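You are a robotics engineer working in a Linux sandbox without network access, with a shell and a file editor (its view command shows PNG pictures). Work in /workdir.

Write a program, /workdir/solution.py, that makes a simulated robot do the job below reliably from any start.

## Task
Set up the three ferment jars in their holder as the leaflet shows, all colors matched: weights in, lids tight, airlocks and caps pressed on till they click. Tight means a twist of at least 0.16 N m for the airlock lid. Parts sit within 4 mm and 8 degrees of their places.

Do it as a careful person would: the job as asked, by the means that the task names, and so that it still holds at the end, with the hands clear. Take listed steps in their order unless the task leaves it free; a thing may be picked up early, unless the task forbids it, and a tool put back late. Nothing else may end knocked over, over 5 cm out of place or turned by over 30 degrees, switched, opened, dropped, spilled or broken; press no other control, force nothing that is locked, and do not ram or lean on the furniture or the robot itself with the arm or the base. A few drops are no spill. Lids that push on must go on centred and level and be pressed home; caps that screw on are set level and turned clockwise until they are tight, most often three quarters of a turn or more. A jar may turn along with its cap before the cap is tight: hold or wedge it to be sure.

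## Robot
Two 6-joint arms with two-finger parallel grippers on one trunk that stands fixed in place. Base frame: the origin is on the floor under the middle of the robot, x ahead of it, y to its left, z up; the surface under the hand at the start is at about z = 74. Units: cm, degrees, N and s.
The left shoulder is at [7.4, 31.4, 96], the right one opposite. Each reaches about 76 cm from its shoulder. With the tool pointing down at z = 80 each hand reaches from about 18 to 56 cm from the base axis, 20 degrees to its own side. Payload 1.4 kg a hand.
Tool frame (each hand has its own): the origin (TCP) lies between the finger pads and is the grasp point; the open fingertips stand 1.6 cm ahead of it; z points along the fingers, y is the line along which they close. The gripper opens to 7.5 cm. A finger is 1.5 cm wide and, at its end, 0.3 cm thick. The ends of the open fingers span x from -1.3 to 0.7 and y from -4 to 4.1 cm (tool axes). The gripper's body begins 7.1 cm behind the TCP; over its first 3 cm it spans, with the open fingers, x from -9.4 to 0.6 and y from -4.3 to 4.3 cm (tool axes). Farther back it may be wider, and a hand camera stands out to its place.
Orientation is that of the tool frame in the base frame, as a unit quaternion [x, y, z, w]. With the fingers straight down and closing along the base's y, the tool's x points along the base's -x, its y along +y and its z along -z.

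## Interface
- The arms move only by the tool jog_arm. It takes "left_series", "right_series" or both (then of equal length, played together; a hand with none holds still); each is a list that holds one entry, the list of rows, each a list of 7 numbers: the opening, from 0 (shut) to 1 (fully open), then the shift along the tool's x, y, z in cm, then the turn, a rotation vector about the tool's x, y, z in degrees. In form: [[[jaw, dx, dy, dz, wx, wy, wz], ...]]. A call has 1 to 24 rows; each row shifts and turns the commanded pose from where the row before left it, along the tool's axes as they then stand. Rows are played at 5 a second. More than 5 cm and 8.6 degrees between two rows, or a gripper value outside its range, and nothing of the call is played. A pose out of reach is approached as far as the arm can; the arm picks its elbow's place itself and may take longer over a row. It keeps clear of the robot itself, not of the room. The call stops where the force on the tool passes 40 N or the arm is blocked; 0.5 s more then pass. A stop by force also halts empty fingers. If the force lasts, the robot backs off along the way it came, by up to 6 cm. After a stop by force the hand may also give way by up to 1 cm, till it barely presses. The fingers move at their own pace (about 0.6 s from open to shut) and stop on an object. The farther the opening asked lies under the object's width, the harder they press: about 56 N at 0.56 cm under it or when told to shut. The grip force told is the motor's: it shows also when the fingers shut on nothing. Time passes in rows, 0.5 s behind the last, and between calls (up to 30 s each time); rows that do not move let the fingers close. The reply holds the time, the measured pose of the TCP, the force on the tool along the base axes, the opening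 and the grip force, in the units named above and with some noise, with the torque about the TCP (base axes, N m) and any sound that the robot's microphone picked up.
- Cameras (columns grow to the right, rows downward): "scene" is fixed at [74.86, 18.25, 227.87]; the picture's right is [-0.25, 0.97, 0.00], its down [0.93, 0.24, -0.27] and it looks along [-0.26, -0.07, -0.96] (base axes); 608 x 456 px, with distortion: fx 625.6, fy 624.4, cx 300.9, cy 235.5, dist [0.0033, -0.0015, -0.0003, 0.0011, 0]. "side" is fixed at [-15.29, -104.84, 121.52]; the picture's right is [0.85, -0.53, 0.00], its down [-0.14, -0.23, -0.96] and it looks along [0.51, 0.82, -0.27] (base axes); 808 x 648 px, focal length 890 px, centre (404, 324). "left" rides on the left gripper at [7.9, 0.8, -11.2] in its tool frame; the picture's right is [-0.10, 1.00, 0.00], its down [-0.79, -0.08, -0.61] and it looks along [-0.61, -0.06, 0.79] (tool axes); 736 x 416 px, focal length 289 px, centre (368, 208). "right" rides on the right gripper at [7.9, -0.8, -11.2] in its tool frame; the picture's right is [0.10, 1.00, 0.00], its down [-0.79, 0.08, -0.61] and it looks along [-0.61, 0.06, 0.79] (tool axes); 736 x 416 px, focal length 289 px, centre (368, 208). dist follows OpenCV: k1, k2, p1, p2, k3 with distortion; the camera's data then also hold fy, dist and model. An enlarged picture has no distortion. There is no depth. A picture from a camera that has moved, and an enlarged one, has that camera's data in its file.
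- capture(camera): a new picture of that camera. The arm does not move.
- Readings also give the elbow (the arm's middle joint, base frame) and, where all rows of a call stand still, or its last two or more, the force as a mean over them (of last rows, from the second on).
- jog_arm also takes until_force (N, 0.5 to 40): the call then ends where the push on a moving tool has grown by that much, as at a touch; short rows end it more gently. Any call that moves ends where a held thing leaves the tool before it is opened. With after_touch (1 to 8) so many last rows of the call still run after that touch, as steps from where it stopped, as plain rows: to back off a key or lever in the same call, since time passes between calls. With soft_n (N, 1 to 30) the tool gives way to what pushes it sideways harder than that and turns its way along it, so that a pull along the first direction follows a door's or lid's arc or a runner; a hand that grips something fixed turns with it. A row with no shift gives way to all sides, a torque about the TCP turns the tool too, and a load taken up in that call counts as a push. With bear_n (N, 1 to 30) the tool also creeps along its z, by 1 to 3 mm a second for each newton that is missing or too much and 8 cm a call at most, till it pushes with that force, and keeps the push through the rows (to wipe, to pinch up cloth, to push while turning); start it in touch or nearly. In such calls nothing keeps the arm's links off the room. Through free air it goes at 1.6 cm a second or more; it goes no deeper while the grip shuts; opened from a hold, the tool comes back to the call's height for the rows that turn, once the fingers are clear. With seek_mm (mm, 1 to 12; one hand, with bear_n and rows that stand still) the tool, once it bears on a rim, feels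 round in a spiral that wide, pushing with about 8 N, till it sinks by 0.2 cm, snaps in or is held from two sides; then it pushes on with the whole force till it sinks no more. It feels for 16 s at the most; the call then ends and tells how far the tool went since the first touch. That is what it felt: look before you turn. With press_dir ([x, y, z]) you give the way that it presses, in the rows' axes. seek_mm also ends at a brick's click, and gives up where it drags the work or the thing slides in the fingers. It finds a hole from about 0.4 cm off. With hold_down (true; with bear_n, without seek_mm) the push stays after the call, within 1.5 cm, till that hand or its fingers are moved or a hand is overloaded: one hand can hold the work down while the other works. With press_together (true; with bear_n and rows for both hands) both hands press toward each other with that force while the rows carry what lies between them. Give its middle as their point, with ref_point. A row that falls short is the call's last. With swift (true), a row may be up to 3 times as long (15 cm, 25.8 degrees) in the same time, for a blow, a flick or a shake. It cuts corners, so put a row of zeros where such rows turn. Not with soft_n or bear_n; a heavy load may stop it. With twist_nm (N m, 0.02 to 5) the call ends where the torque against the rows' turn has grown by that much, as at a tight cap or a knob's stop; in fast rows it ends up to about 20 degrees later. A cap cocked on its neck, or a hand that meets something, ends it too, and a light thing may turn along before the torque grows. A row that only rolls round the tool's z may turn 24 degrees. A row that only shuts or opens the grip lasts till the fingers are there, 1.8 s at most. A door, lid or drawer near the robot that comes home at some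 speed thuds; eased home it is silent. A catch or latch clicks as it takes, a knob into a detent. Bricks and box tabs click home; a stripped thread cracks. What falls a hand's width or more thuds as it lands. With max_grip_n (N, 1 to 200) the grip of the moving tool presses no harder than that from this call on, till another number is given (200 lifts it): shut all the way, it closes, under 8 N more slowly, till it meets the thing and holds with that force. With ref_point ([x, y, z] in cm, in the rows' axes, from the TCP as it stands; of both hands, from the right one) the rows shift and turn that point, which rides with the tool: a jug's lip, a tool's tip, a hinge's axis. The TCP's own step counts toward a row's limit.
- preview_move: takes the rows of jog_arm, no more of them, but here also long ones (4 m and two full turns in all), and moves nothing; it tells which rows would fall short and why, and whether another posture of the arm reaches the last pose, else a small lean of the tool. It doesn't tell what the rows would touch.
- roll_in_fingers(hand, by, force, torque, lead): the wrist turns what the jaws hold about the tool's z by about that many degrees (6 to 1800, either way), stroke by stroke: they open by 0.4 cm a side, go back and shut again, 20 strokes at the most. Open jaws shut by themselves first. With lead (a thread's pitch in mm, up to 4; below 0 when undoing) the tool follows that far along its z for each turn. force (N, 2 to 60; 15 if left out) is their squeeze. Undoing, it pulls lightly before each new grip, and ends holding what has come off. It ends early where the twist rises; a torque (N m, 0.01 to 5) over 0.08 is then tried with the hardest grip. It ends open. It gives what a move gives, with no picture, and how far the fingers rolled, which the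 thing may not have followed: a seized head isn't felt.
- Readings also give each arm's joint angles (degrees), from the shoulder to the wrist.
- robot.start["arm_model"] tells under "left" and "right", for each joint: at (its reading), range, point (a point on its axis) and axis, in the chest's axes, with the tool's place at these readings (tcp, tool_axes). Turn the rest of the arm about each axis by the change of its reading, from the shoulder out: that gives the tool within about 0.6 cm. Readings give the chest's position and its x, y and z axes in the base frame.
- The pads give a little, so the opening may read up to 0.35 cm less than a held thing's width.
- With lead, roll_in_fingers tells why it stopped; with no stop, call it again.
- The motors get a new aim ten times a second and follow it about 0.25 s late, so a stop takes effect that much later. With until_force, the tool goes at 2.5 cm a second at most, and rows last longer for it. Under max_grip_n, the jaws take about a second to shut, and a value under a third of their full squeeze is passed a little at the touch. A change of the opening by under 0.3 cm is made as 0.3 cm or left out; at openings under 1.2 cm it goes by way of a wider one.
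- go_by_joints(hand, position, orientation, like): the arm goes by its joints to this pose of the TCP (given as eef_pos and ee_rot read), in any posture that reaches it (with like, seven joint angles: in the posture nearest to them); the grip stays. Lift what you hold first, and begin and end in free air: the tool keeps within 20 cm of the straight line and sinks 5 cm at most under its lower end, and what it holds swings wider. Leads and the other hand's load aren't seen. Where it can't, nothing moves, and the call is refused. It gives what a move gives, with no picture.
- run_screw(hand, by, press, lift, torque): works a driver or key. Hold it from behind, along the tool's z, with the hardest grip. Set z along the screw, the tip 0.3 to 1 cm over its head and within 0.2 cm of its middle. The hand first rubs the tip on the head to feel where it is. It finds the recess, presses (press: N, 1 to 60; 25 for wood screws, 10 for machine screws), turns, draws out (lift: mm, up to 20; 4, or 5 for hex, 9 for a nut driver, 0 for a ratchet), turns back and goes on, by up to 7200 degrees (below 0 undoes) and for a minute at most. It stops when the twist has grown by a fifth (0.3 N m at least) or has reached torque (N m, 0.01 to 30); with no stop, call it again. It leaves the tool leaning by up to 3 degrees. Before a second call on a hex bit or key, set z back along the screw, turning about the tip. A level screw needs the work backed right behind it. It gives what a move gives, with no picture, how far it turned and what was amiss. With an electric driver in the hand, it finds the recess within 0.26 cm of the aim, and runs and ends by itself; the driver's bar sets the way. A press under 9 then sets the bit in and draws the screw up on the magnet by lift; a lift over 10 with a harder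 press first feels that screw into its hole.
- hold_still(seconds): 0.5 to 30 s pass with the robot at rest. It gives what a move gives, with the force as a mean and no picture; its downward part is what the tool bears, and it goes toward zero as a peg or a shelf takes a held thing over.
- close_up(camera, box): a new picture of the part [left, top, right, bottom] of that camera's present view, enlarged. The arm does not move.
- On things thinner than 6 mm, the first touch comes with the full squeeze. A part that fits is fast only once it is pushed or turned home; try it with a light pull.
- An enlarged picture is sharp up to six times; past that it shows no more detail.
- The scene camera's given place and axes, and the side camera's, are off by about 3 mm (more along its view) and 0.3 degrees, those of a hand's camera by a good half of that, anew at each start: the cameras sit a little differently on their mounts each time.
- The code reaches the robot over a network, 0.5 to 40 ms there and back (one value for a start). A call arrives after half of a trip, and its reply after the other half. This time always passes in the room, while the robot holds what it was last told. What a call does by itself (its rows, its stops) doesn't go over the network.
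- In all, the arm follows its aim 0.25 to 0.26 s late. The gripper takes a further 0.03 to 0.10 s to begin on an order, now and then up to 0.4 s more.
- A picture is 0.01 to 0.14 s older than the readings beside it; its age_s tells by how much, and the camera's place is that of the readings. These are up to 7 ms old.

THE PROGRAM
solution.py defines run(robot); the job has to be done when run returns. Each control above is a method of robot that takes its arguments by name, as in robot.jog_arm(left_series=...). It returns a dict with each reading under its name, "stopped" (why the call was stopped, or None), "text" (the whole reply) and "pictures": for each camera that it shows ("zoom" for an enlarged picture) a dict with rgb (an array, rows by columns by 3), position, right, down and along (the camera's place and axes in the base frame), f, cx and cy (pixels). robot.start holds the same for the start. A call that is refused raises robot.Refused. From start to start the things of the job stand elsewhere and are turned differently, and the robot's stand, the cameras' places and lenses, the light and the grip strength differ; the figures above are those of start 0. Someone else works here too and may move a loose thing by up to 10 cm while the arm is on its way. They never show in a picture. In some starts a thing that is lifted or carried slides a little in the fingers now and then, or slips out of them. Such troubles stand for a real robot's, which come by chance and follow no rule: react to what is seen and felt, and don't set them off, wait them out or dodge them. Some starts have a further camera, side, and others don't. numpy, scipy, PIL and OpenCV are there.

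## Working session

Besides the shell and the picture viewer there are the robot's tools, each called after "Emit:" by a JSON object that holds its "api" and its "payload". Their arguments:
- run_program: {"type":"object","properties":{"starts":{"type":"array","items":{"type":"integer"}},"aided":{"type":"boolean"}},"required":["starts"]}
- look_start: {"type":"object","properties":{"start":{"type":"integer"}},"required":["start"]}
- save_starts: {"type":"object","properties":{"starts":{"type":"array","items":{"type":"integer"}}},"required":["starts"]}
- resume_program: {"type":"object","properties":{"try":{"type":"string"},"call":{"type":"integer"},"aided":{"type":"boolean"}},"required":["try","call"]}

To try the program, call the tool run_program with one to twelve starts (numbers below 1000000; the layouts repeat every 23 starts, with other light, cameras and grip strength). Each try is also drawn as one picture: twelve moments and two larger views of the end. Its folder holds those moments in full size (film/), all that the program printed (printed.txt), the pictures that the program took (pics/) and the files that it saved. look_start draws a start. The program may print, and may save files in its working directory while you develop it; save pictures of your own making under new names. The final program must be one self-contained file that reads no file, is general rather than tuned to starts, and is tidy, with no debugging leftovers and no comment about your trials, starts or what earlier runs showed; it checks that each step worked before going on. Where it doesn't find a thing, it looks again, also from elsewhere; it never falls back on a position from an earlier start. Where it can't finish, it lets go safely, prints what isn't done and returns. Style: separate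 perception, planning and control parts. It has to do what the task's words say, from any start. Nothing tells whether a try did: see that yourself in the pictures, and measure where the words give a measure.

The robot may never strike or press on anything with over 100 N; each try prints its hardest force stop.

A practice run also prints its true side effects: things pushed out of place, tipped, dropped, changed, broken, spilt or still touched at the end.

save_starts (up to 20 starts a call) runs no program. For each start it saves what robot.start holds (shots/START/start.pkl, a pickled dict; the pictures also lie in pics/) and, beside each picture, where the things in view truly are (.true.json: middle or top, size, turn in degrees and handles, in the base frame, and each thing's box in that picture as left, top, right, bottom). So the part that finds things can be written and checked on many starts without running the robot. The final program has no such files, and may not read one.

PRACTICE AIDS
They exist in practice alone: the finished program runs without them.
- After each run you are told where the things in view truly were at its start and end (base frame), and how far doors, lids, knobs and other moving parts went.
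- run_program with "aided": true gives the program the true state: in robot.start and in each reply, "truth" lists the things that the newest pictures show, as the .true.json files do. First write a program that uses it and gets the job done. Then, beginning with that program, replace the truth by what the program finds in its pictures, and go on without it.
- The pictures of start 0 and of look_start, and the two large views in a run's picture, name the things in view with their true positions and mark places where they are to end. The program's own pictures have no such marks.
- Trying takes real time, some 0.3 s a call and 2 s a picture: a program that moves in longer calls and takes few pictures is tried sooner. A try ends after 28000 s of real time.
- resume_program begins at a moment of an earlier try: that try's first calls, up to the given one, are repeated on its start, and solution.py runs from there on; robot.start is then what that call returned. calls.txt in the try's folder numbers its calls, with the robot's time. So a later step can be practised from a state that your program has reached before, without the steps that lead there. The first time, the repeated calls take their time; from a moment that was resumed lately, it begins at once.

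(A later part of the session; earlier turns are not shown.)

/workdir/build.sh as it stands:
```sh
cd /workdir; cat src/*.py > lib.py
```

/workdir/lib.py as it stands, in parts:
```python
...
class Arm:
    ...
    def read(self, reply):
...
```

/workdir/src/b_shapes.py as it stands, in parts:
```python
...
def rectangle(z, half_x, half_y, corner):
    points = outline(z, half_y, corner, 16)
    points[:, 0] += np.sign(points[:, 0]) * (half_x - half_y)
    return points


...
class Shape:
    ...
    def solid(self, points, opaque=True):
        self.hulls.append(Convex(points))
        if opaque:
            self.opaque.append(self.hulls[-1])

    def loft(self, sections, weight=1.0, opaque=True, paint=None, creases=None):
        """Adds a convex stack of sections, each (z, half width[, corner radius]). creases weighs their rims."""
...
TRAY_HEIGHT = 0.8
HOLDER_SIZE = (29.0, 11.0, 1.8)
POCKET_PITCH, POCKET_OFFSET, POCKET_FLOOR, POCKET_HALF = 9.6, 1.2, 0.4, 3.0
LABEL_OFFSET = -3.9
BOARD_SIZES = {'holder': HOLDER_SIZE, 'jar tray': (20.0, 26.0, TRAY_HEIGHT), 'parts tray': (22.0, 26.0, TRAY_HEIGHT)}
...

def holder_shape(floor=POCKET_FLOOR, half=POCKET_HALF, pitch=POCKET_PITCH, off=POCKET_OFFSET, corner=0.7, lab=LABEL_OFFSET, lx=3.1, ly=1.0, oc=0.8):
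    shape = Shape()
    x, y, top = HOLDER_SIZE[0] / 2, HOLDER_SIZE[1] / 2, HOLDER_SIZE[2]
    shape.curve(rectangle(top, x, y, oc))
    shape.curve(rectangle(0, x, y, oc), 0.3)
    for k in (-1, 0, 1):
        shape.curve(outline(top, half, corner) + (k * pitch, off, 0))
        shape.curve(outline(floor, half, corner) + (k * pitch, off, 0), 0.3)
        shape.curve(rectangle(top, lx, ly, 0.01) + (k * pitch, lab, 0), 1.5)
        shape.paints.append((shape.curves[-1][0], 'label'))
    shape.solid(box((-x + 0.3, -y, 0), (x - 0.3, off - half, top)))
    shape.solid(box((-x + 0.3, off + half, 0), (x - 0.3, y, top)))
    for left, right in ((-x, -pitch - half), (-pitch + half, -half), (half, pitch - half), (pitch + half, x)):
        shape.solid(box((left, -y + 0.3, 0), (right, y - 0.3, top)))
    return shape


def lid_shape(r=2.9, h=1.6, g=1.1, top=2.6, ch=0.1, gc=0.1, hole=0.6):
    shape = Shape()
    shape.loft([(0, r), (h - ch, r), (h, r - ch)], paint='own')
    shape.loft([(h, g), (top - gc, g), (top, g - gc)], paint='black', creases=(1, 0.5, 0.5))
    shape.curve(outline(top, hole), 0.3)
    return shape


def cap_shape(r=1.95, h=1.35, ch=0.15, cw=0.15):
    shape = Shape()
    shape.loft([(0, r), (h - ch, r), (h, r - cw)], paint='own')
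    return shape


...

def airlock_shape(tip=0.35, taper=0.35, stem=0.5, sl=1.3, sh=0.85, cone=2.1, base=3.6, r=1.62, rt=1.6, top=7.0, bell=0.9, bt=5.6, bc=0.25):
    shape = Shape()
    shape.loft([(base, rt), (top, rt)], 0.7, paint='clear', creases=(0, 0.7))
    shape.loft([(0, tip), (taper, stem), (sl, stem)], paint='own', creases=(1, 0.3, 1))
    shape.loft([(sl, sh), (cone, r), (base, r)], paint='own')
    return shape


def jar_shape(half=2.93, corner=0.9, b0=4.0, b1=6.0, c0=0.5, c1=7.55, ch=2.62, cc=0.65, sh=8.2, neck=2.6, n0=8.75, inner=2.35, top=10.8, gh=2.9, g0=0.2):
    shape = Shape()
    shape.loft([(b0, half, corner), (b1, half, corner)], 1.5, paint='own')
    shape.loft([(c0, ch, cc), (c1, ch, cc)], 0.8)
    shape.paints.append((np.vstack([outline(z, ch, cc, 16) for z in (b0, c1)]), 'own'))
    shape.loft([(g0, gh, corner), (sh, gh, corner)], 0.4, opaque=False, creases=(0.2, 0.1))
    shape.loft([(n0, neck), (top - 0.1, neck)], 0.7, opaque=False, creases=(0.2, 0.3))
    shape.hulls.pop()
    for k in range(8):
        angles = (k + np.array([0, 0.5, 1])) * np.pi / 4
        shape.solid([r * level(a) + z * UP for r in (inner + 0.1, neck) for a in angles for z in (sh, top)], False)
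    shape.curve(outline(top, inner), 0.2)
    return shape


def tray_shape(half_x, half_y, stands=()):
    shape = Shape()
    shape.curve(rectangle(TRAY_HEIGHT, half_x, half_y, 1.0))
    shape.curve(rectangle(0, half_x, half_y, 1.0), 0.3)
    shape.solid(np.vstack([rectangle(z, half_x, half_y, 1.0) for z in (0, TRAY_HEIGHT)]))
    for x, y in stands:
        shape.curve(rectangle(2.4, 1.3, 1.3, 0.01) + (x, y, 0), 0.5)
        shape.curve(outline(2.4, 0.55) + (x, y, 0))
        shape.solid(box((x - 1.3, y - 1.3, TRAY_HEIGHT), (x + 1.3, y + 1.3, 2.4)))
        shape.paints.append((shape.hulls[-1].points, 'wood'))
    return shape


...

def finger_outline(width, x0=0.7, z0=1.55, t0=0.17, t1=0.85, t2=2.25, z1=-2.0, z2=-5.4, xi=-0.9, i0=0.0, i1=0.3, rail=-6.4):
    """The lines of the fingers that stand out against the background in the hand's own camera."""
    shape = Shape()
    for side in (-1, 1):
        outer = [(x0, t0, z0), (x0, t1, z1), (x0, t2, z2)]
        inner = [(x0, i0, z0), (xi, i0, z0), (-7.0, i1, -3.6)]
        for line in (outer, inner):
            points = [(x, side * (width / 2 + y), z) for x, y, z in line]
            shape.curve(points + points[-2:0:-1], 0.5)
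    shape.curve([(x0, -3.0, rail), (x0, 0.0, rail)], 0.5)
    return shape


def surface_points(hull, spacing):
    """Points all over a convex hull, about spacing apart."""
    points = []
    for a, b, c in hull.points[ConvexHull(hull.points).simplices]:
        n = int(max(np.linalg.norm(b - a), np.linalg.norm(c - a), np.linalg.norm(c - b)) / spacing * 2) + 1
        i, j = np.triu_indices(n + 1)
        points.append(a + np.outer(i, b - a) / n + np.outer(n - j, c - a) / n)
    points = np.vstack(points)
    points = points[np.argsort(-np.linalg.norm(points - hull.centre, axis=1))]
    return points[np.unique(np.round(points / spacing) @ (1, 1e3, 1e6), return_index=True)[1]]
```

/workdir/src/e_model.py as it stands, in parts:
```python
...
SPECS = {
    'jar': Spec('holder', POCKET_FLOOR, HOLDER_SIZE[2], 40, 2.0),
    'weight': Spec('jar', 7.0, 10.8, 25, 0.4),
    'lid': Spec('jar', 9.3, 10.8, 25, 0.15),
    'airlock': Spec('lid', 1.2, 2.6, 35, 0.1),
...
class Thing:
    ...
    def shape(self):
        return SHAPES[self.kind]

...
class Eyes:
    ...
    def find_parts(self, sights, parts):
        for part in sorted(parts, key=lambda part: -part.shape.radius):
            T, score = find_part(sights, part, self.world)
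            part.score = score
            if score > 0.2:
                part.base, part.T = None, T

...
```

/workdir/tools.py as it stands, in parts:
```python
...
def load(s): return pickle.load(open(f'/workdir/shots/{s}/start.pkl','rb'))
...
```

```bash
cd /workdir && cat devkit.py exp_run1.py showlook.py L exp_tune.py
```

```text
"""Dev harness: logging of looks, checkpoints, truth."""
import sys, os, pickle, json, time, traceback
sys.path.insert(0,'/workdir')
import lib
from lib import *
np.set_printoptions(precision=2,suppress=True,linewidth=200)
G=dict(robot=None,calls=0,truth={},n=0,clock=0.0,reply=None,all=[])
LOG=open('dev.txt','a',buffering=1) if os.path.basename(os.getcwd())[0].isdigit() else sys.stdout
def log(*a): print('[%d %.0fs]'%(G['calls'],G['clock']),*a,file=LOG)
class Proxy:
    def __getattr__(self,name):
        if name.startswith('__'): raise AttributeError(name)
        f=getattr(G['robot'],name)
        if not callable(f) or isinstance(f,type): return f
        def call(**k):
            r=f(**k); G['calls']+=1; G['clock']=r.get('clock',G['clock']); G['reply']=r
            if r.get('truth'): G['last']=r['truth']
            odd={x:v for x,v in r.items() if not x.startswith(('left_','right_','chest')) and x not in('text','clock','pictures','truth') and v}
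            if odd: log('ODD',name,odd)
            return r
        return call
def sname(sh):
    for k,v in SHAPES.items():
        if v is sh: return k
    return float(2*np.abs(sh.hulls[0].points[:,1]).min())
_search=lib.search_pose
def search(views,shape,mean,information,*a,**k):
    fit=_search(views,shape,mean,information,*a,**k)
    caller=sys._getframe(1).f_code.co_name
    if caller=='measure' or (caller=='calibrate' and G.get('on')):
        tag=sys._getframe(2).f_code.co_name; G['n']+=1
        members=[(sname(s),T) for s,T in shape.members] if isinstance(shape,Group) else [(sname(shape),np.eye(4))]
        v=views[0]
        pickle.dump(dict(n=G['n'],call=G['calls'],tag=tag,png=cv2.imencode('.png',v.rgb)[1],focal=v.focal,centre=v.centre,camera=v.camera,blockers=[(sname(s),T) for s,T in v.blockers],
            members=members,mean=mean,information=information,T=fit.T,score=fit.score,truth=G.get('last')),open('looks.pkl','ab'))
        d=difference(fit.T,mean); mid=SHAPES[members[0][0]].middle
        log('   look',G['n'],tag,members[0][0],'score %.2f len %.0f surp %.1f'%(fit.score,fit.length,fit.surprise),apply(fit.T,mid)-apply(mean,mid),np.round(d[3:]/DEG,1))
    return fit
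lib.search_pose=search
def traced(cls,name,show=None):
    f=getattr(cls,name)
    def g(self,*a,**k):
        r=f(self,*a,**k)
        log('  ',name,show(self,r,*a,**k) if show else r); return r
    setattr(cls,name,g)
def checkpoint(job,name):
    pickle.dump((job,G['calls']),open(f'ck_{G["calls"]}.pkl','wb')); log('CHECKPOINT',name)
def begin(robot):
    G['robot']=robot
    if robot.start.get('clock',1)>0:
        import glob
        cfg=json.load(open('/workdir/resume.json')); s=os.getcwd().split('start')[-1]
        job,G['calls']=pickle.load(open(cfg[s],'rb')); G['on']=True
        return job,True
    return Job(Proxy()),False
from devkit import *
traced(Skills,'lower',lambda s,r,arm,goal:'h=%.2f lateral %s F %s'%(r,(arm.T[:2,3]-goal[:2,3]),arm.force))
traced(Arm,'set_opening',lambda s,r,o,force=None:'%.1f -> %.2f grip %s'%(o,s.width,s.reply[s.name+'_grip_force']))
traced(Arm,'settle',lambda s,r,goal,*a,**k:'%s %s %s'%(r,difference(s.T,goal)[:3],np.round(difference(s.T,goal)[3:]/DEG,1)))
def screw(job,arm,part,seat):
    sk=job.skills; things=job.world.known([part]); centre=seat[:3,3]; total=0; z0=part.T[2,3]-seat[2,3]
    arm.follow([arm.q]*2,-4,False)
    for stroke in range(8):
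        T=arm.T; back,on=plan_stroke(arm,T,centre,7.3,things); log('stroke',back/DEG,on/DEG)
        done=0
        while done<on-0.01:
            step=min(25*DEG,on-done); n=int(step/(6*DEG))+1
            path=arm.joints_for(np.array([turned(T,-UP*(done+step*(k+1)/n),centre) for k in range(n)]))
            arm.follow(path,free=False); done+=step; total+=step
            log('  turn %.0f h %.2f'%(total/DEG,part.T[2,3]-seat[2,3]),'lag',(path[-1]-arm.q)/DEG,'tq',arm.torque,'F',arm.force,'w %.2f'%arm.width)
            if abs(arm.torque[2])>0.45 or abs(path[-1][5]-arm.q[5])>1.4*DEG:
                arm.follow([arm.q],free=False); return
        arm.follow([arm.q]*2,0,False); part.attach(None); arm.set_opening(7.3)
        T=arm.T; n=int((back+on)/(7*DEG))+1
        arm.follow(arm.joints_for(np.array([turned(T,UP*(back+on)*(k+1)/n,centre) for k in range(n)])))
        arm.settle(turned(T,UP*(back+on),centre),apply(arm.T,PINCH),0.1,0.15,1,3)
        arm.set_opening(0,15); part.attach(arm); arm.follow([arm.q]*2,-4,False)
def press(job,arm,part,seat):
    for F in (4,7,10,13,16,20,24):
        arm.follow([arm.q]*3,-F,False)
        log('  press',F,'h',part.T[:3,3]-seat[:3,3],'F',arm.force,'w %.2f'%arm.width)
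        if 'click' in arm.reply['text']: break
def run(robot):
    job,resumed=begin(robot); w=job.world; sk=job.skills
    if not resumed: job.survey(); G['on']=True
    log('missing',[str(t) for t in w.missing()])
    for kind in w.KINDS:
        while todo:=[p for p in w.parts[kind] if not p.fitted]:
            checkpoint(job,kind)
            part=plan_next(job.arms,w,todo)
            for attempt in range(4):
                try:
                    m=plan_move(job.arms,part,w.seat(part),w.known([part])); arm=m.arm
                    log('MOVE',part,arm.name,'h',m.grip.height,'tilt',m.grip.tilt,'cost %.1f'%m.cost,None if m.spot is None else m.spot[:3,3])
                    sk.make_room_for(arm); sk.pick(arm,part,m.grip)
                    log('lifted F',arm.force,'lead',arm.lead.mean(0)/DEG)
                    if m.spot is not None: sk.set_down(arm,m.spot); part.T=job.eyes.inspect(arm,part).T; continue
                    seat=sk.insert(arm)
                    if kind=='lid': screw(job,arm,part,seat)
                    if kind in('airlock','cap'): press(job,arm,part,seat)
                    sk.release(arm)
                    job.eyes.watch(arm)
                    part.T=seat; fit=job.eyes.inspect(arm,part); log('AFTER',difference(fit.T,seat)[:3],angle_between(fit.T[:3,2],UP)/DEG)
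                    part.T=w.seat(part); part.attach(w.holder); part.fitted=True
                    break
                except Trouble as e:
                    log('TROUBLE',e); print('trouble',e)
                    if arm.held or part.local is None: return
                    sk.release(arm)
            else: return
    for arm in job.arms: sk.park(arm)
import sys; sys.path.insert(0,'/workdir')
from tools import *
from lib import *
np.set_printoptions(precision=2,suppress=True,linewidth=200)
def looks(run):
    import glob
    f=open(glob.glob(f'/workdir/runs/{run}/looks.pkl')[0],'rb'); out={}
    while True:
        try: r=pickle.load(f); out[r['n']]=r
        except (EOFError,pickle.UnpicklingError): return out
def shape_of(k): return SHAPES[k] if isinstance(k,str) else gripper_shape(k)
def view_of(r):
    v=View(dict(rgb=cv2.imdecode(r['png'],1),f=r['focal'][0],cx=r['centre'][0]+.5,cy=r['centre'][1]+.5),r['camera'],[(shape_of(k),T) for k,T in r['blockers']]); return v
def body_of(r):
    g=Group([]); g.members=[(SHAPES[k],T) for k,T in r['members']]; return g
def overlay(L,ns,raw=False):
    img=None
    for n,c in zip(ns,((0,255,255),(255,255,0),(255,0,255))):
        r=L[n]; v=view_of(r); img=v.rgb.copy() if img is None else img
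        if not raw: img=draw(v,[(body_of(r),r['T'])],img,c,spacing=max(0.06,3/v.scale(r['T'][:3,3])))
    cv2.putText(img,'%s %s'%(ns,r['tag']),(4,16),0,.5,(255,255,255),1); return img
if __name__=='__main__':
    L=looks(sys.argv[1]); ims=[overlay(L,[int(x) for x in a.rstrip('r').split('+')],a.endswith('r')) for a in sys.argv[2:]]
    mosaic(ims,2,'/workdir/tmp/a.png')
#!/bin/sh
# L run from to [grep -v pattern]
grep -v "joints allow" /workdir/runs/$1/dev.txt | awk -v a=${2:-0} -v b=${3:-99999} '{n=substr($1,2)+0; if(n>=a&&n<=b)print}' | grep -Ev "${4:-XXXX}" | sed -E 's/ +/ /g; s/\[ /[/g; s/ \]/]/g' | cut -c1-190
from showlook import *
import inspect, lib
def tune(kind,recs,fixed,sweeps=(0.12,0.06,0.04,0.02,0.02),only=None):
    make=getattr(lib,kind+'_shape'); th={k:v.default for k,v in inspect.signature(make).parameters.items()}
    views=[view_of(r) for r in recs]; Ts=[r['T'] for r in recs]
    for v,r in zip(views,recs): v.blockers=[(s,T) for s,T in v.blockers if np.linalg.norm(T[:3,3]-r['T'][:3,3])<22]
    thing=Thing(kind); sp=.4 if kind=='holder' else .2
    def ev(th,slack=0.04):
        sh=make(**th); F=[fit_pose([v],sh,T,pose_doubt(thing,T,.5,.5,3,5) if kind!='holder' else spread(.5,1),None,slack,sp) for v,T in zip(views,Ts)]
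        return np.mean([f.score for f in F]),F
    sh=make(**th); Ts=[search_pose([v],sh,T,pose_doubt(thing,T,.3,.3,2,3) if kind!='holder' else spread(.1,.3),sp,3,800).T for v,T in zip(views,Ts)]
    for d in sweeps:
        best,F=ev(th,.12); Ts=[f.T for f in F]; best,F=ev(th,max(.04,d*.7))
        for k in th:
            if k in fixed or (only and k not in only): continue
            for sgn in (1,-1):
                moved=False
                while True:
                    t=dict(th); t[k]=round(th[k]+sgn*d,3)
                    try: s,F2=ev(t,max(.04,d*.7))
                    except Exception: break
                    if s>best+3e-4: best,th,moved,F=s,t,True,F2; Ts=[f.T for f in F]
                    else: break
                if moved: break
    print(kind,'%.3f'%best,th); print('  scores',np.array([f.score for f in F]))
    print('  depth shift',np.array([(f.T[:3,3]-r['mean'][:3,3])@unit(f.T[:3,3]-v.eye) for f,r,v in zip(F,recs,views)]))
    mosaic([draw(v,[(make(**th),f.T)],spacing=.07) for v,f in zip(views,F)][:6],2,f'tmp/t_{kind}.png')
if __name__=='__main__':
    L=looks('011_start23'); M=looks('010_start23')
    for kind in sys.argv[1:]:
        recs=[r for r in L.values() if r['tag']=='run' and r['members'][0][0]==kind]
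        if kind=='jar': recs+=[M[n] for n in(1,22,33,6,29)]
        if kind=='weight': recs+=[M[n] for n in(34,37,47)]
        if kind=='holder': recs=[r for r in L.values() if r['members'][0][0]==kind and r['score']>.4][:12]
        tune(kind,recs,{'jar':['neck'],'airlock':['rt','bell','bt','bc'],'holder':['pitch']}.get(kind,['r']))
```

```bash
cd /workdir && cat src/d_detect.py
```

```text
# ======================================================================================
# Perception: finding things by their colours
# ======================================================================================

TABLE_COLOUR = np.array([0.93, 1.0, 0.89])
TABLE_AREA = ((16.0, -62.0), (84.0, 76.0))


def table_grid(low, high, z, step):
    x, y = (np.arange(a, b + step / 2, step) for a, b in zip(low, high))
    return np.dstack([*np.meshgrid(x, y), np.full((len(y), len(x)), z)])


def colour_balance(views):
    """The gains of red, green and blue that give the table its true colour in one camera's pictures."""
    grid = table_grid((20, -35), (60, 55), TABLE, 1.5).reshape(-1, 3)
    colours = np.vstack([sample(v.rgb, v.project(grid)[None])[0][v.shows(grid)] for v in views]) + 1.0
    ratios = colours / colours[:, 1:2] / TABLE_COLOUR
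    table = (np.abs(ratios - 1).max(1) < 0.17) & (colours[:, 1] > 50)
    return 1 / np.median(ratios[table], axis=0) if table.sum() > 30 else np.ones(3)


def ramp(x, low, high):
    return np.clip((x - low) / (high - low), 0, 1)


def paint_maps(rgb):
    """For each paint, how much each pixel looks like it, from 0 to 1."""
    hue, saturation, value = cv2.split(cv2.cvtColor(rgb, cv2.COLOR_RGB2HSV))
    pale = saturation - 0.28 * ramp(value, 130, 45)

    def tint(hues, saturations, saturation=saturation):
        around = (hue - hues[0]) % 360 + hues[0]
        fits = np.minimum(ramp(around, *hues[:2]), ramp(around, hues[3], hues[2]))
        return np.minimum(fits, ramp(saturation, *saturations))

    table = tint((55, 70, 150, 175), (0.0, 0.04)) * ramp(pale, 0.3, 0.2)
    vivid = ramp(saturation + 0.001 * (value - 180) - 0.012 * (hue - 30), 0.62, 0.72)
    glaring = ramp(value, 215, 240) * ramp(hue, 35, 32)
    orange = tint((4, 12, 36, 40), (0.36, 0.44)) * np.maximum(vivid, glaring)
    bluish = ramp((0.8 * rgb[..., 0] + rgb[..., 2]) / (rgb[..., 1] + 0.1), 1.62, 1.665)
    maps = {
        'green': tint((74, 86, 130, 145), (0.2, 0.3), pale), 'green jar': tint((44, 52, 130, 145), (0.18, 0.28), pale),
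        'purple': tint((280, 300, 350, 362), (0.13, 0.22)), 'purple jar': tint((280, 300, 368, 378), (0.2, 0.35)),
        'orange': orange, 'orange jar': np.maximum(orange, tint((4, 12, 24, 28), (0.45, 0.58))),
        'blue': np.maximum(tint((135, 165, 220, 250), (0.03, 0.07)) * bluish, 0.45 * ramp(pale, 0.06, 0.0)),
        'clear': ramp(saturation, 0.45, 0.33) * (1 - 0.6 * table * ramp(saturation, 0.05, 0.1)),
        'wood': tint((8, 16, 46, 54), (0.28, 0.4)),
        'table': tint((55, 70, 190, 205), (0.0, 0.04)) * ramp(pale, 0.34, 0.24),
        'white': ramp(saturation, 0.33, 0.25) * ramp(value, 70, 110) * (1 - table),
    }
    for paint in maps:
        lit = ramp(value, 40, 80) if paint.startswith('orange') else ramp(value, 14, 32)
        maps[paint] = 0.35 + (maps[paint] - 0.35) * lit
    return {**maps, 'black': ramp(value, 110, 70) * ramp(saturation * value, 45, 25)}


def silhouette(points, to_pixels, image, value):
    corners = cv2.convexHull(np.round(np.clip(to_pixels(points), -2000, 4000) * 16).astype(np.int32))
    cv2.fillConvexPoly(image, corners, value, shift=4)


class Sight:
    """The paints that one shot shows, and which of its pixels are not yet accounted for."""

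    def __init__(self, shot, gains):
        self.shot = shot
        rgb = cv2.GaussianBlur(shot.view().rgb.astype(np.float32), (0, 0), 0.8)
        self.paints = paint_maps(rgb * gains.astype(np.float32))
        self.account_for(())

    def account_for(self, things):
        self.view = view = self.shot.view()
        regions = [apply(T, hull.points) for shape, T in view.blockers for hull in shape.hulls]
        regions += [apply(thing.T, points) for thing in things for points in thing.shape.covers]
        mask = np.ones(view.size[::-1], np.float32)
        for points in regions:
            if view.depth(points).min() > 1:
                silhouette(points, view.project, mask, 0)
        self.open = cv2.erode(mask, np.ones((5, 5)))

    def seen_from_above(self, grid, paints):
        """For each paint, on a level grid: +1 where it is seen, -1 where it is not, 0 where hidden."""
        pixels = self.view.project(grid)
        inside = ((pixels > 0) & (pixels < np.array(self.view.size) - 1)).all(-1) & (self.view.depth(grid) > 3)
        weight = (inside * sample(self.open, pixels) * ramp(unit(self.view.eye - grid)[..., 2], 0.3, 0.65)).astype(np.float32)
        return {paint: (2 * sample(self.paints[paint], pixels) - 1) * weight for paint in paints}, weight


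def merged_from_above(sights, grid, paints):
    seen = [sight.seen_from_above(grid, paints) for sight in sights]
    total = np.maximum(sum(weight for _, weight in seen), 0.5)
    return {paint: sum(maps[paint] for maps, _ in seen) / total for paint in paints}


def correlate(image, kernel):
    return cv2.filter2D(image, -1, kernel.astype(np.float32), borderType=cv2.BORDER_CONSTANT)


def find_flat(sights, pattern, z, yaws, taken=(), step=0.7):
    """The best pose for a flat pattern of (low corner, high corner, paint, weight), and its score up to 1."""
    grid = table_grid(*TABLE_AREA, z, step)
    paints = {patch[2] for patch in pattern}
    maps = merged_from_above(sights, grid, paints)
    half = int(max(np.linalg.norm(box(*patch[:2]), axis=1).max() for patch in pattern) / step) + 1
    best = (-np.inf, None)
    for yaw in yaws:
        R = rot(UP * yaw)
        kernels = np.zeros((len(pattern), 2 * half + 1, 2 * half + 1), np.float32)
        for kernel, (low, high, _, weight) in zip(kernels, pattern):
            silhouette(box(low, high), lambda p: p @ R[:2, :2].T / step + half, kernel, 1)
            kernel *= weight / kernel.sum() / sum(abs(patch[3]) for patch in pattern)
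        score = sum(correlate(maps[paint], sum(k for k, patch in zip(kernels, pattern) if patch[2] == paint))
                    for paint in paints)
        for T in taken:
            score[np.linalg.norm(grid - T[:3, 3], axis=-1) < 15] = -1
        at = np.unravel_index(score.argmax(), score.shape)
        best = max(best, (score[at], pose((*grid[at][:2], TABLE), R)), key=lambda pair: pair[0])
    return best[1], best[0]


def board_pattern(x, y):
    """A wooden board with bare table round it."""
    inner = [((-x, -y), (x, 1.5 - y)), ((-x, y - 1.5), (x, y)), ((-x, -y), (1.5 - x, y)), ((x - 1.5, -y), (x, y))]
    outer = [((-x, -y - 2), (x, -y - 0.5)), ((-x, y + 0.5), (x, y + 2)), ((-x - 2, -y), (-x - 0.5, y)), ((x + 0.5, -y), (x + 2, y))]
    return ([((-x, -y), (x, y), 'wood', 2)] + [(*patch, 'wood', 1) for patch in inner]
            + [(*patch, 'table', 1) for patch in outer])


HOLDER_PATTERN = board_pattern(14.5, 5.5) + [
    ((k * POCKET_PITCH - 3, LABEL_OFFSET - 0.9), (k * POCKET_PITCH + 3, LABEL_OFFSET + 0.9), colour, 3)
    for k, colour in zip((-1, 0), ('green', 'purple'))]
LEAFLET_PATTERN = [((0.5, -20), (2.5, 20), 'white', 3), ((-2.5, -20), (-0.5, 20), 'table', 3),
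                   ((0.5, -20), (2.5, -17), 'white', 0.5), ((0.5, 17), (2.5, 20), 'white', 0.5),
                   ((0.5, -26), (2, -23), 'white', -0.5), ((0.5, 23), (2, 26), 'white', -0.5)]


def own_paint(thing):
    return 'blue' if thing.kind == 'weight' else thing.colour + ' jar' * (thing.kind == 'jar')


def colour_share(sight, thing, others):
    """How much of the thing's colour shows where it is thought to be; None if that place can't be seen."""
    view = sight.shot.view(others)
    facing = thing.shape.coat[~thing.shape.hides(apply(inv(thing.T), view.eye), thing.shape.coat, -0.05)]
    points = apply(thing.T, facing)
    seen = view.shows(points, 6, 0.6)
    if seen.sum() < max(12, 0.6 * len(points)) or view.scale(thing.T[:3, 3]) < 6:
        return None
    size = int(0.7 * view.scale(thing.T[:3, 3])) | 1
    paint = cv2.dilate(cv2.blur(sight.paints[own_paint(thing)], (3, 3)), np.ones((size, size)))
    return sample(paint, view.project(points[seen])[None]).mean()


def colour_spots(sights, paint, z, count, holder):
    """The places at that height with the most of a paint that is not yet accounted for."""
    grid = table_grid(*TABLE_AREA, z, 0.5)
    seen = [sight.seen_from_above(grid, [paint]) for sight in sights]
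    amount = sum(np.maximum(maps[paint], 0) for maps, _ in seen) / (sum(weight for _, weight in seen) + 1)
    if paint.startswith('orange') and holder.local is not None:
        amount[(np.abs(apply(inv(holder.T), grid)[..., :2]) < np.array(HOLDER_SIZE[:2]) / 2 + 1).all(-1)] *= 0.3
    amount = cv2.GaussianBlur(amount, (0, 0), 2.4) - 0.8 * cv2.GaussianBlur(amount, (0, 0), 8)
    spots = []
    while len(spots) < count and amount.max() > 0.02:
        spots.append(grid[np.unravel_index(amount.argmax(), amount.shape)])
        amount[np.linalg.norm(grid - spots[-1], axis=-1) < 3.2] = 0
    return spots


def match_paints(sights, thing, poses, spot, reach, step=0.3):
    """Slides the thing from each pose, by up to reach, to where its paints match. Gives (score, pose) for each."""
    own, near = own_paint(thing), int(reach / step)
    half = int((4 + 1.1 * thing.shape.middle[2]) / step)
    grid = table_grid(spot[:2] - (half + near) * step, spot[:2] + (half + near) * step, spot[2], step)
    names = [own if paint == 'own' else paint for _, paint in thing.shape.paints]
    regions = [[apply(T, points) for points, _ in thing.shape.paints] for T in poses]
    total, area = np.zeros((2, len(poses), (2 * near + 1) ** 2))
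    for sight in sights:
        maps, weight = sight.seen_from_above(grid, set(names))
        eye = sight.view.eye
        if weight[half:-half, half:-half].max() < 0.1:
            continue

        def to_cells(points):
            flat = eye + (points - eye) * (spot[2] - eye[2]) / np.minimum(points[:, 2:] - eye[2], -1)
            return (flat - spot)[:, :2] / step + half

        def summed(image, masks):
            used = masks.any(0)
            windows = np.lib.stride_tricks.sliding_window_view(image, used.shape)[:, :, used]
            return masks[:, used].astype(np.float32) @ windows.reshape(total.shape[1], -1).T * step ** 2 * unit(eye - spot)[2]

        drawn = np.zeros((len(poses), 2 * half + 1, 2 * half + 1), np.uint8)
        for image, posed in zip(drawn, regions):
            for points, name in sorted(zip(posed, names), key=lambda pair: -np.linalg.norm(pair[0].mean(0) - eye)):
                silhouette(points, to_cells, image, names.index(name) + 1)
        shares = {name: (drawn == names.index(name) + 1) * (0.4 if name == 'clear' else 1) for name in names}
        around = np.array([cv2.dilate(image, np.ones((5, 5))) > 0 for image in drawn]) & (drawn == 0)
        score = sum(summed(maps[name], share) for name, share in shares.items()) - 0.7 * summed(np.maximum(maps[own], 0), around)
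        seen = summed(weight, sum(shares.values()))
        if sight.shot.hand is None:
            seen = seen * ramp(score / (seen + 0.1), -0.6, -0.2)
            score = np.maximum(score, -0.2 * seen)
        total, area = total + score, area + seen
    scores = total / (area + 0.3 * np.pi * thing.shape.radius ** 2)
    return [(score.max(), shifted(T, (np.r_[divmod(score.argmax(), 2 * near + 1)[::-1], near] - near) * step))
            for T, score in zip(poses, scores)]
```

```bash
cd /workdir && python3 - <<'E'
import re
s=open('src/b_shapes.py').read()
s=s.replace("POCKET_PITCH, POCKET_OFFSET, POCKET_FLOOR, POCKET_HALF = 9.6, 1.2, 0.4, 3.0","POCKET_PITCH, POCKET_OFFSET, POCKET_FLOOR, POCKET_HALF = 9.6, 1.2, 0.4, 2.98")
s=s.replace("LABEL_OFFSET = -3.9","LABEL_OFFSET = -3.86")
s=s.replace("corner=0.7, lab=LABEL_OFFSET, lx=3.1, ly=1.0, oc=0.8","corner=0.76, lab=LABEL_OFFSET, lx=3.13, ly=0.96, oc=0.8")
s=s.replace("def lid_shape(r=2.9, h=1.6, g=1.1, top=2.6, ch=0.1, gc=0.1, hole=0.6):","def lid_shape(r=2.92, h=1.6, g=1.1, top=2.6, ch=0.15, hole=0.6):")
s=s.replace("shape.loft([(h, g), (top - gc, g), (top, g - gc)], paint='black', creases=(1, 0.5, 0.5))","shape.loft([(h, g), (top, g)], paint='black')")
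s=s.replace("def cap_shape(r=1.95, h=1.35, ch=0.15, cw=0.15)","def cap_shape(r=1.95, h=1.33, ch=0.15, cw=0.15)")
s=s.replace("def airlock_shape(tip=0.35, taper=0.35, stem=0.5, sl=1.3, sh=0.85, cone=2.1, base=3.6, r=1.62, rt=1.6, top=7.0, bell=0.9, bt=5.6, bc=0.25)","def airlock_shape(tip=0.3, taper=0.3, stem=0.5, sl=1.38, sh=0.9, cone=2.1, base=3.6, r=1.62, rt=1.6, top=7.03)")
s=s.replace("def jar_shape(half=2.93, corner=0.9, b0=4.0, b1=6.0, c0=0.5, c1=7.55, ch=2.62, cc=0.65, sh=8.2, neck=2.6, n0=8.75, inner=2.35, top=10.8, gh=2.9, g0=0.2)","def jar_shape(half=2.93, corner=1.18, b0=4.08, b1=6.1, c0=0.54, c1=7.5, ch=2.66, cc=1.09, sh=8.42, neck=2.6, n0=8.8, inner=2.41, top=10.8, gh=2.92, g0=0.1)")
s=s.replace("""    shape.solid(np.vstack([rectangle(z, half_x, half_y, 1.0) for z in (0, TRAY_HEIGHT)]))
""","""    shape.solid(np.vstack([rectangle(z, half_x, half_y, 1.0) for z in (0, TRAY_HEIGHT)]), False)
    shape.solid(np.vstack([rectangle(z, half_x, half_y, 1.0) for z in (0, TRAY_HEIGHT / 2)]))
""")
i=s.index("def finger_outline"); j=s.index("def surface_points")
s=s[:i]+s[j:]
open('src/b_shapes.py','w').write(s)
s=open('src/e_model.py').read()
s=s.replace("40, 2.0),","40, 3.0),").replace("'jar', 7.0, 10.8","'jar', 7.5, 10.8").replace("'jar', 9.3, 10.8","'jar', 9.5, 10.8")
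s=s.replace("            part.score = score\n","")
open('src/e_model.py','w').write(s)
E
sh build.sh; sed -i "s/{'jar':\['neck'\],'airlock':\['rt','bell','bt','bc'\],'holder':\['pitch'\]}/{'jar':['neck'],'airlock':['rt'],'holder':['pitch'],'lid':['r','ch']}/" exp_tune.py; time python3 exp_tune.py lid
```

```text
lid 0.483 {'r': 2.92, 'h': 1.68, 'g': 1.1, 'top': 2.56, 'ch': 0.15, 'hole': 0.68}
  scores [0.48 0.45 0.49 0.45 0.6  0.44 0.47 0.49 0.48]
  depth shift [-0.11  0.08 -0.02  0.13  0.16  0.07 -0.12  0.26  0.35]
real	0m26.973s
user	0m26.420s
sys	0m0.757s
```

View /workdir/tmp/t_lid.png

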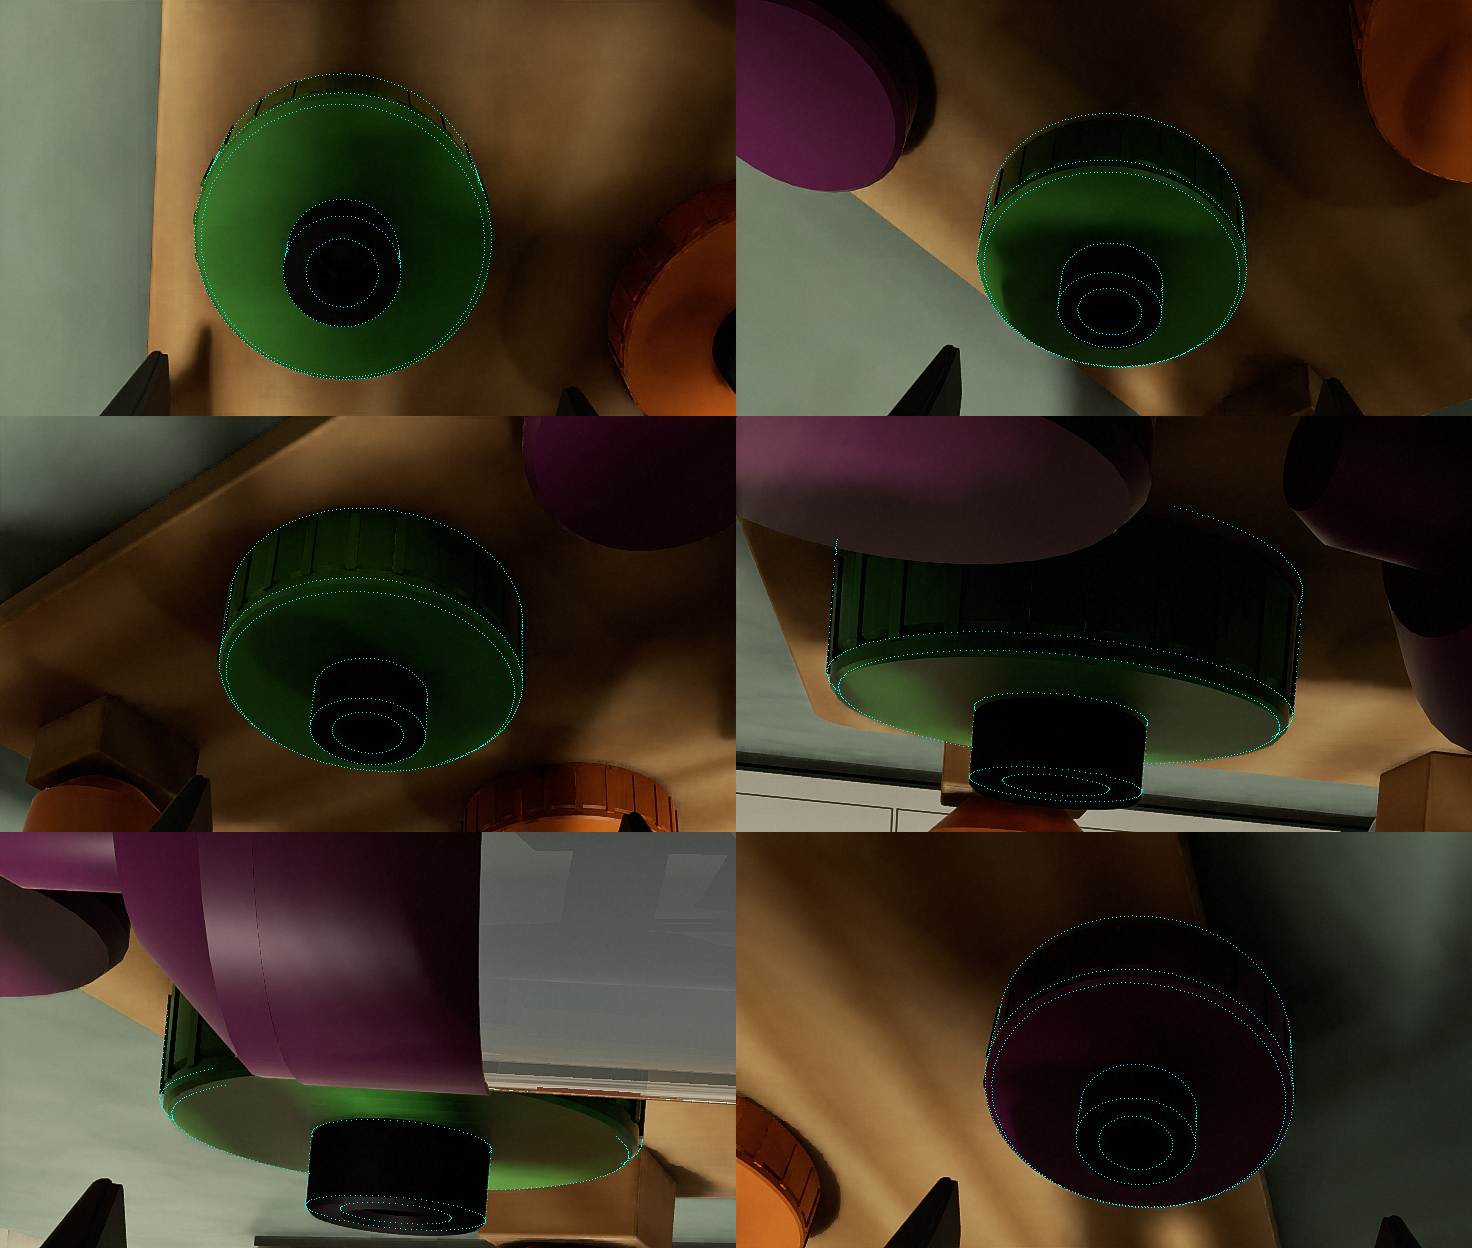

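```bash
cd /workdir && sed -i 's/def lid_shape(r=2.92, h=1.6, g=1.1, top=2.6, ch=0.15, hole=0.6)/def lid_shape(r=2.92, h=1.64, g=1.1, top=2.6, ch=0.15, hole=0.62)/' src/b_shapes.py && sh build.sh && ls runs/010_start23 | head -40; cat resume.json; ./L 010_start23 0 9999 | grep -E "CHECK|MOVE|TROUBLE|AFTER|turn|stroke|lower" | cut -c1-170
```

```text
calls.txt
ck_121.pkl
ck_146.pkl
ck_169.pkl
ck_19.pkl
ck_41.pkl
ck_69.pkl
ck_92.pkl
dev.txt
film
film.png
looks.pkl
pics
printed.txt
solution.py
[19 24s] CHECKPOINT jar
[19 24s] MOVE orange jar left h 9.8 tilt 28 cost 0.1 None
[36 66s] lower h=-0.27 lateral [0.13 -0.12] F [0.5 -0.5 3.7]
[41 70s] AFTER [-0.07 -0.38 -0.37] 2.4021752950754287
[41 70s] CHECKPOINT jar
[41 70s] MOVE purple jar left h 9.8 tilt 21 cost 0.0 None
[64 96s] lower h=0.20 lateral [-0.01 -0.05] F [-2.1 0.7 3.1]
[69 99s] AFTER [0.3 0.26 -0.04] 1.671586378147676
[69 99s] CHECKPOINT jar
[69 99s] MOVE green jar left h 9.8 tilt 28 cost 0.1 None
[87 124s] lower h=-0.09 lateral [-0.04 0.03] F [1. -0.5 2.4]
[92 128s] AFTER [0.09 0. -0.1] 0.48892085128514856
[92 128s] CHECKPOINT weight
[92 128s] MOVE weight left h 2.45 tilt 25 cost 0.2 None
[116 159s] lower h=0.37 lateral [-0.02 0.16] F [-0.3 0.7 1.8]
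[121 163s] AFTER [0.02 0.03 0.57] 1.6738953076914656
[121 163s] CHECKPOINT weight
[121 163s] MOVE weight left h 2.45 tilt 25 cost 0.2 None
[141 188s] lower h=0.62 lateral [0.02 -0.05] F [-0.6 0.8 4.7]
[146 192s] AFTER [0.28 0.13 0.6] 1.5310582845166163
[146 192s] CHECKPOINT weight
[146 192s] MOVE weight left h 2.45 tilt 25 cost 0.2 None
[164 217s] lower h=2.28 lateral [2.52 -0.56] F [-0.6 0.3 4.5]
[169 220s] AFTER [-0.18 -0.06 0.32] 1.1651513373266156
[169 220s] CHECKPOINT lid
[169 220s] MOVE orange lid left h 1.05 tilt 45 cost 0.4 None
[192 246s] lower h=0.79 lateral [0.71 0.32] F [-0.3 -0.8 3.8]
[193 247s] stroke 70.0 110.0
[194 249s] turn 25 h 0.73 lag [0.06 0.06 0.04 -0.29 -0.18 -0.24] tq [-0.09 -0.1 0.09] F [-6.6 0.3 7.1] w 5.69
[195 250s] turn 50 h 0.71 lag [0.11 0.07 0.08 -0.56 -0.05 -0.11] tq [0. -0.13 0.1] F [-3.9 0.6 5.9] w 5.69
[196 252s] turn 75 h 0.65 lag [0.34 -0.33 0.37 -0.72 0.32 0.03] tq [-0.05 -0.1 0.07] F [-2. 1.4 4.4] w 5.69
[197 254s] turn 100 h 0.54 lag [0.56 -0.69 0.94 -1.16 -0.54 0.18] tq [-0.02 -0.05 0.06] F [-4.7 -0.3 4.] w 5.69
[198 255s] turn 110 h 0.55 lag [0.59 -0.6 0.81 -0.7 -0.57 -0.16] tq [-0.06 0.02 0.06] F [-3.5 1.8 4.6] w 5.69
[205 267s] stroke 0.0 185.0
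[206 268s] turn 135 h 0.52 lag [-0.1 -0.17 0.04 -0.25 -0.33 -0.5] tq [0.04 -0.05 0.07] F [-0.3 0. 2.5] w 5.69
[207 270s] turn 160 h 0.46 lag [-0.05 -0.18 0.09 -0.53 -0.49 -0.42] tq [-0.04 -0.11 0.07] F [-0.3 -2.2 4.1] w 5.69
[208 271s] turn 185 h 0.43 lag [0.09 0.17 -0.65 0.39 -0.4 0.18] tq [0.1 0.01 0.06] F [3.1 -1.8 2.6] w 5.69
[209 273s] turn 210 h 0.30 lag [0.29 -0.07 -0.23 -0.31 -0.35 0.19] tq [0.11 -0.06 0.1] F [-2.1 -0.9 5.5] w 5.69
[210 274s] turn 235 h 0.27 lag [0.32 -0.19 -0.29 0.13 -0.34 0.11] tq [0.04 -0.14 0.07] F [-5. 0.7 3.7] w 5.69
[211 276s] turn 260 h 0.25 lag [0.27 -0.34 -0.16 0.44 -0.31 0.09] tq [-0.05 -0.07 0.07] F [-3.6 -0.4 3.9] w 5.69
[212 277s] turn 285 h 0.26 lag [0.14 -0.53 0.33 0.1 -0.3 0.01] tq [-0.08 0.04 0.09] F [-4.4 0.9 4.2] w 5.69
[213 278s] turn 295 h 0.29 lag [0.15 -0.4 0.22 0.5 -0.18 -0.53] tq [-0.07 0.08 0.09] F [-4.8 0.2 2.3] w 5.69
[219 290s] stroke 0.0 185.0
[220 292s] turn 320 h 0.25 lag [0.11 0.19 -0.38 0.43 0.15 0.14] tq [0.05 0.07 0.06] F [3.6 -3.3 3.] w 5.65
[221 293s] turn 345 h 0.22 lag [0.24 0.23 -0.43 0.22 0.35 0.3] tq [0.09 -0.05 0.09] F [1.7 -2. 4.1] w 5.65
[222 295s] turn 370 h 0.17 lag [0.11 0.13 -0.38 0.02 -0.22 -0.08] tq [0.03 0.04 0.1] F [2.4 -1.9 3.2] w 5.65
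[223 296s] turn 395 h 0.09 lag [0.17 -0.11 0.11 -0.66 -0.09 -0.01] tq [0.06 -0.12 0.12] F [-4.6 1.1 7.1] w 5.65
[224 298s] turn 420 h 0.07 lag [0.31 -0.28 0.18 -0.46 -0.07 0.17] tq [0.1 -0.12 0.11] F [-3.8 0.3 5.3] w 5.65
[225 299s] turn 445 h 0.03 lag [0.17 -0.42 0.2 -0.08 -0.23 0.19] tq [-0.04 -0.09 0.1] F [-3.6 -0.7 4.3] w 5.65
[226 301s] turn 470 h 0.03 lag [0.21 -0.73 0.69 -0.41 -0.04 0.22] tq [-0.06 0. 0.04] F [-2.7 0.1 3.7] w 5.65
[227 302s] turn 480 h 0.06 lag [0.29 -0.37 0.05 0.29 0.3 -0.06] tq [-0.01 0.08 0.02] F [-4.8 0.4 3.5] w 5.65
[233 314s] stroke 0.0 185.0
[234 315s] turn 505 h 0.01 lag [-0.04 0.13 -0.54 0.55 -0.42 -0.06] tq [0.1 0.03 0.07] F [2.8 -2.5 2.9] w 5.65
[235 317s] turn 530 h -0.07 lag [-0.05 -0.08 -0.25 -0.09 -0.6 -0.62] tq [0.05 -0.03 0.24] F [-1.1 -1.9 3.2] w 5.65
[236 318s] turn 555 h -0.21 lag [-0.08 -0.08 -0.27 -0.34 -0.7 -0.46] tq [0.09 -0.1 0.17] F [-0.1 -2.1 3.6] w 5.59
[237 321s] TROUBLE the left arm was stopped (stopped in row 5 (left hand): the held thing left the tool; the commanded pose is now the measured one)cat: resume.json: No such file or directory
```

View /workdir/start0/pics/000_side.png

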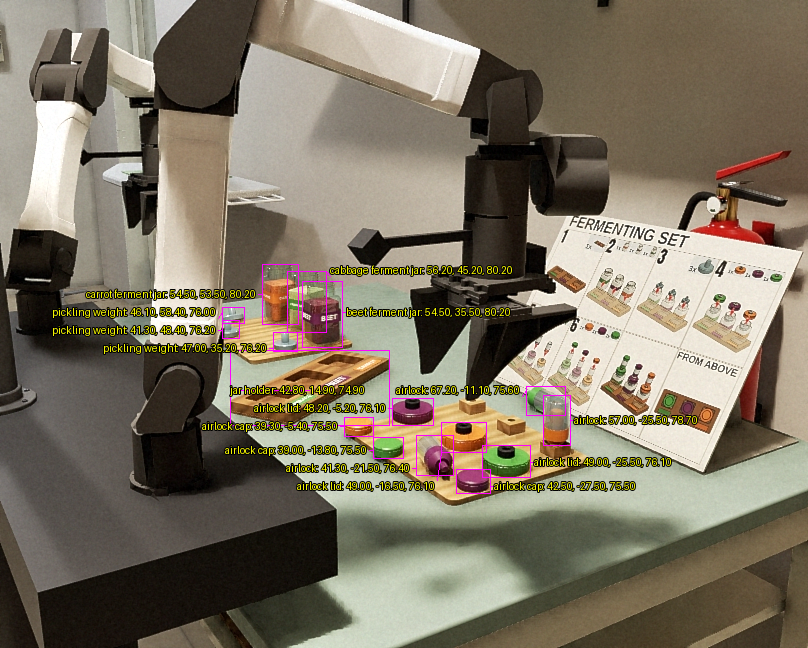

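```bash
cd /workdir && python3 - <<'E'
import json,glob
f=sorted(glob.glob('shots/0/pics/*scene.true.json')+glob.glob('shots/0/*scene*.true.json'))[0]
d=json.load(open(f)); print(type(d)); 
for t in (d if isinstance(d,list) else d.get('things',d))[:20]: print(json.dumps(t)[:260])
E
ls tmp/*.pkl; cat exp_plan.py | head -40; cat runs/010_start23/printed.txt | head; tail -5 runs/010_start23/calls.txt | cut -c1-200
```

```text
<class 'dict'>
{"name": "jar holder", "centre": [42.8, 14.9, 74.9], "size": [29.0, 11.0, 1.8], "yaw": 30.0, "tilt": 0, "foot_top_z": [74.0, 75.8], "box": [281, 216, 355, 338]}
{"name": "cabbage ferment jar", "centre": [56.2, 45.2, 80.2], "size": [5.9, 5.9, 10.8], "yaw": -157.0, "tilt": 0, "foot_top_z": [74.8, 85.6], "box": [414, 343, 448, 372]}
{"name": "pickling weight", "centre": [46.1, 58.4, 76.0], "size": [4.2, 4.2, 2.9], "yaw": -155.0, "tilt": 21, "foot_top_z": [73.7, 78.4], "box": [478, 323, 495, 340]}
{"name": "beet ferment jar", "centre": [54.5, 35.5, 80.2], "size": [5.9, 5.9, 10.8], "yaw": -90.0, "tilt": 0, "foot_top_z": [74.8, 85.6], "box": [375, 325, 407, 355]}
{"name": "pickling weight", "centre": [41.3, 48.4, 76.2], "size": [4.2, 4.2, 2.9], "yaw": 179.0, "tilt": 0, "foot_top_z": [74.8, 77.7], "box": [442, 294, 460, 311]}
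{"name": "carrot ferment jar", "centre": [54.5, 53.5, 80.2], "size": [5.9, 5.9, 10.8], "yaw": -90.0, "tilt": 0, "foot_top_z": [74.8, 85.6], "box": [449, 344, 485, 375]}
{"name": "pickling weight", "centre": [47.0, 35.2, 76.2], "size": [4.2, 4.2, 2.9], "yaw": 109.0, "tilt": 0, "foot_top_z": [74.8, 77.7], "box": [385, 303, 403, 320]}
{"name": "airlock lid", "centre": [49.0, -25.5, 76.1], "size": [5.8, 5.8, 2.6], "yaw": 90.0, "tilt": 0, "foot_top_z": [74.8, 77.4], "box": [142, 248, 167, 272]}
{"name": "airlock", "centre": [67.2, -11.1, 75.6], "size": [3.2, 3.2, 7.0], "yaw": 177.0, "tilt": 90, "foot_top_z": [73.7, 77.5], "box": [172, 335, 203, 353]}
{"name": "airlock cap", "centre": [39.0, -13.8, 75.5], "size": [3.9, 3.9, 1.4], "yaw": 175.0, "tilt": 0, "foot_top_z": [74.8, 76.1], "box": [203, 226, 218, 242]}
{"name": "airlock lid", "centre": [48.2, -5.2, 76.1], "size": [5.8, 5.8, 2.6], "yaw": 9.0, "tilt": 0, "foot_top_z": [74.8, 77.4], "box": [221, 265, 245, 289]}
{"name": "airlock", "centre": [41.3, -21.5, 76.4], "size": [3.2, 3.2, 7.0], "yaw": 164.0, "tilt": 90, "foot_top_z": [74.2, 78.7], "box": [166, 226, 193, 247]}
{"name": "airlock cap", "centre": [42.5, -27.5, 75.5], "size": [3.9, 3.9, 1.4], "yaw": -3.0, "tilt": 0, "foot_top_z": [74.8, 76.1], "box": [146, 226, 163, 242]}
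{"name": "airlock lid", "centre": [49.0, -16.5, 76.1], "size": [5.8, 5.8, 2.6], "yaw": 90.0, "tilt": 0, "foot_top_z": [74.8, 77.4], "box": [177, 257, 201, 281]}
{"name": "airlock", "centre": [57.0, -25.5, 78.7], "size": [3.2, 3.2, 7.0], "yaw": 90.0, "tilt": 0, "foot_top_z": [75.2, 82.2], "box": [131, 280, 149, 296]}
{"name": "airlock cap", "centre": [39.3, -5.4, 75.5], "size": [3.9, 3.9, 1.4], "yaw": 1.0, "tilt": 0, "foot_top_z": [74.8, 76.1], "box": [234, 235, 250, 251]}
tmp/cal23.pkl
tmp/cal24.pkl
tmp/cal25.pkl
tmp/cal27.pkl
tmp/cal28.pkl
tmp/cal29.pkl
tmp/cal32.pkl
tmp/cal33.pkl
tmp/err.pkl
tmp/world23.pkl
tmp/world24.pkl
tmp/world25.pkl
tmp/world27.pkl
tmp/world28.pkl
tmp/world29.pkl
tmp/world32.pkl
tmp/world33.pkl
from exp_parts import *
for s in map(int,sys.argv[1:]):
    w,eyes,shots,T=setup(s); arms=[shots[3].camera,shots[6].camera]
    for t,P in zip(w.things,pickle.load(open(f'tmp/world{s}.pkl','rb'))): t.T=P
    t0=time.time(); print(s)
    for kind in w.KINDS:
        todo=list(w.parts[kind]); o=[]
        while todo:
            p=plan_next(arms,w,todo); todo.remove(p); d=str(p.colour)[0]+':'
            for k in range(3):
                m=plan_move(arms,p,w.seat(p),w.known([p]))
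                d+=' %s h%.1f t%.0f c%.1f'%(m.arm.name[0],m.grip.height,m.grip.tilt,m.cost)
                if m.spot is None: break
                p.T=m.spot; d+=' ->(%.0f,%.0f)'%tuple(m.spot[:2,3])
            p.T=w.seat(p); o.append(d)
        print('  ',kind,' | '.join(o),'%.0fs'%(time.time()-t0))
trouble the left arm was stopped (stopped in row 5 (left hand): the held thing left the tool; the commanded pose is now the measured one)
233 313.7 s jog_arm
234 315.3 s jog_arm
235 316.9 s jog_arm
236 318.4 s jog_arm
237 321.2 s jog_arm
```

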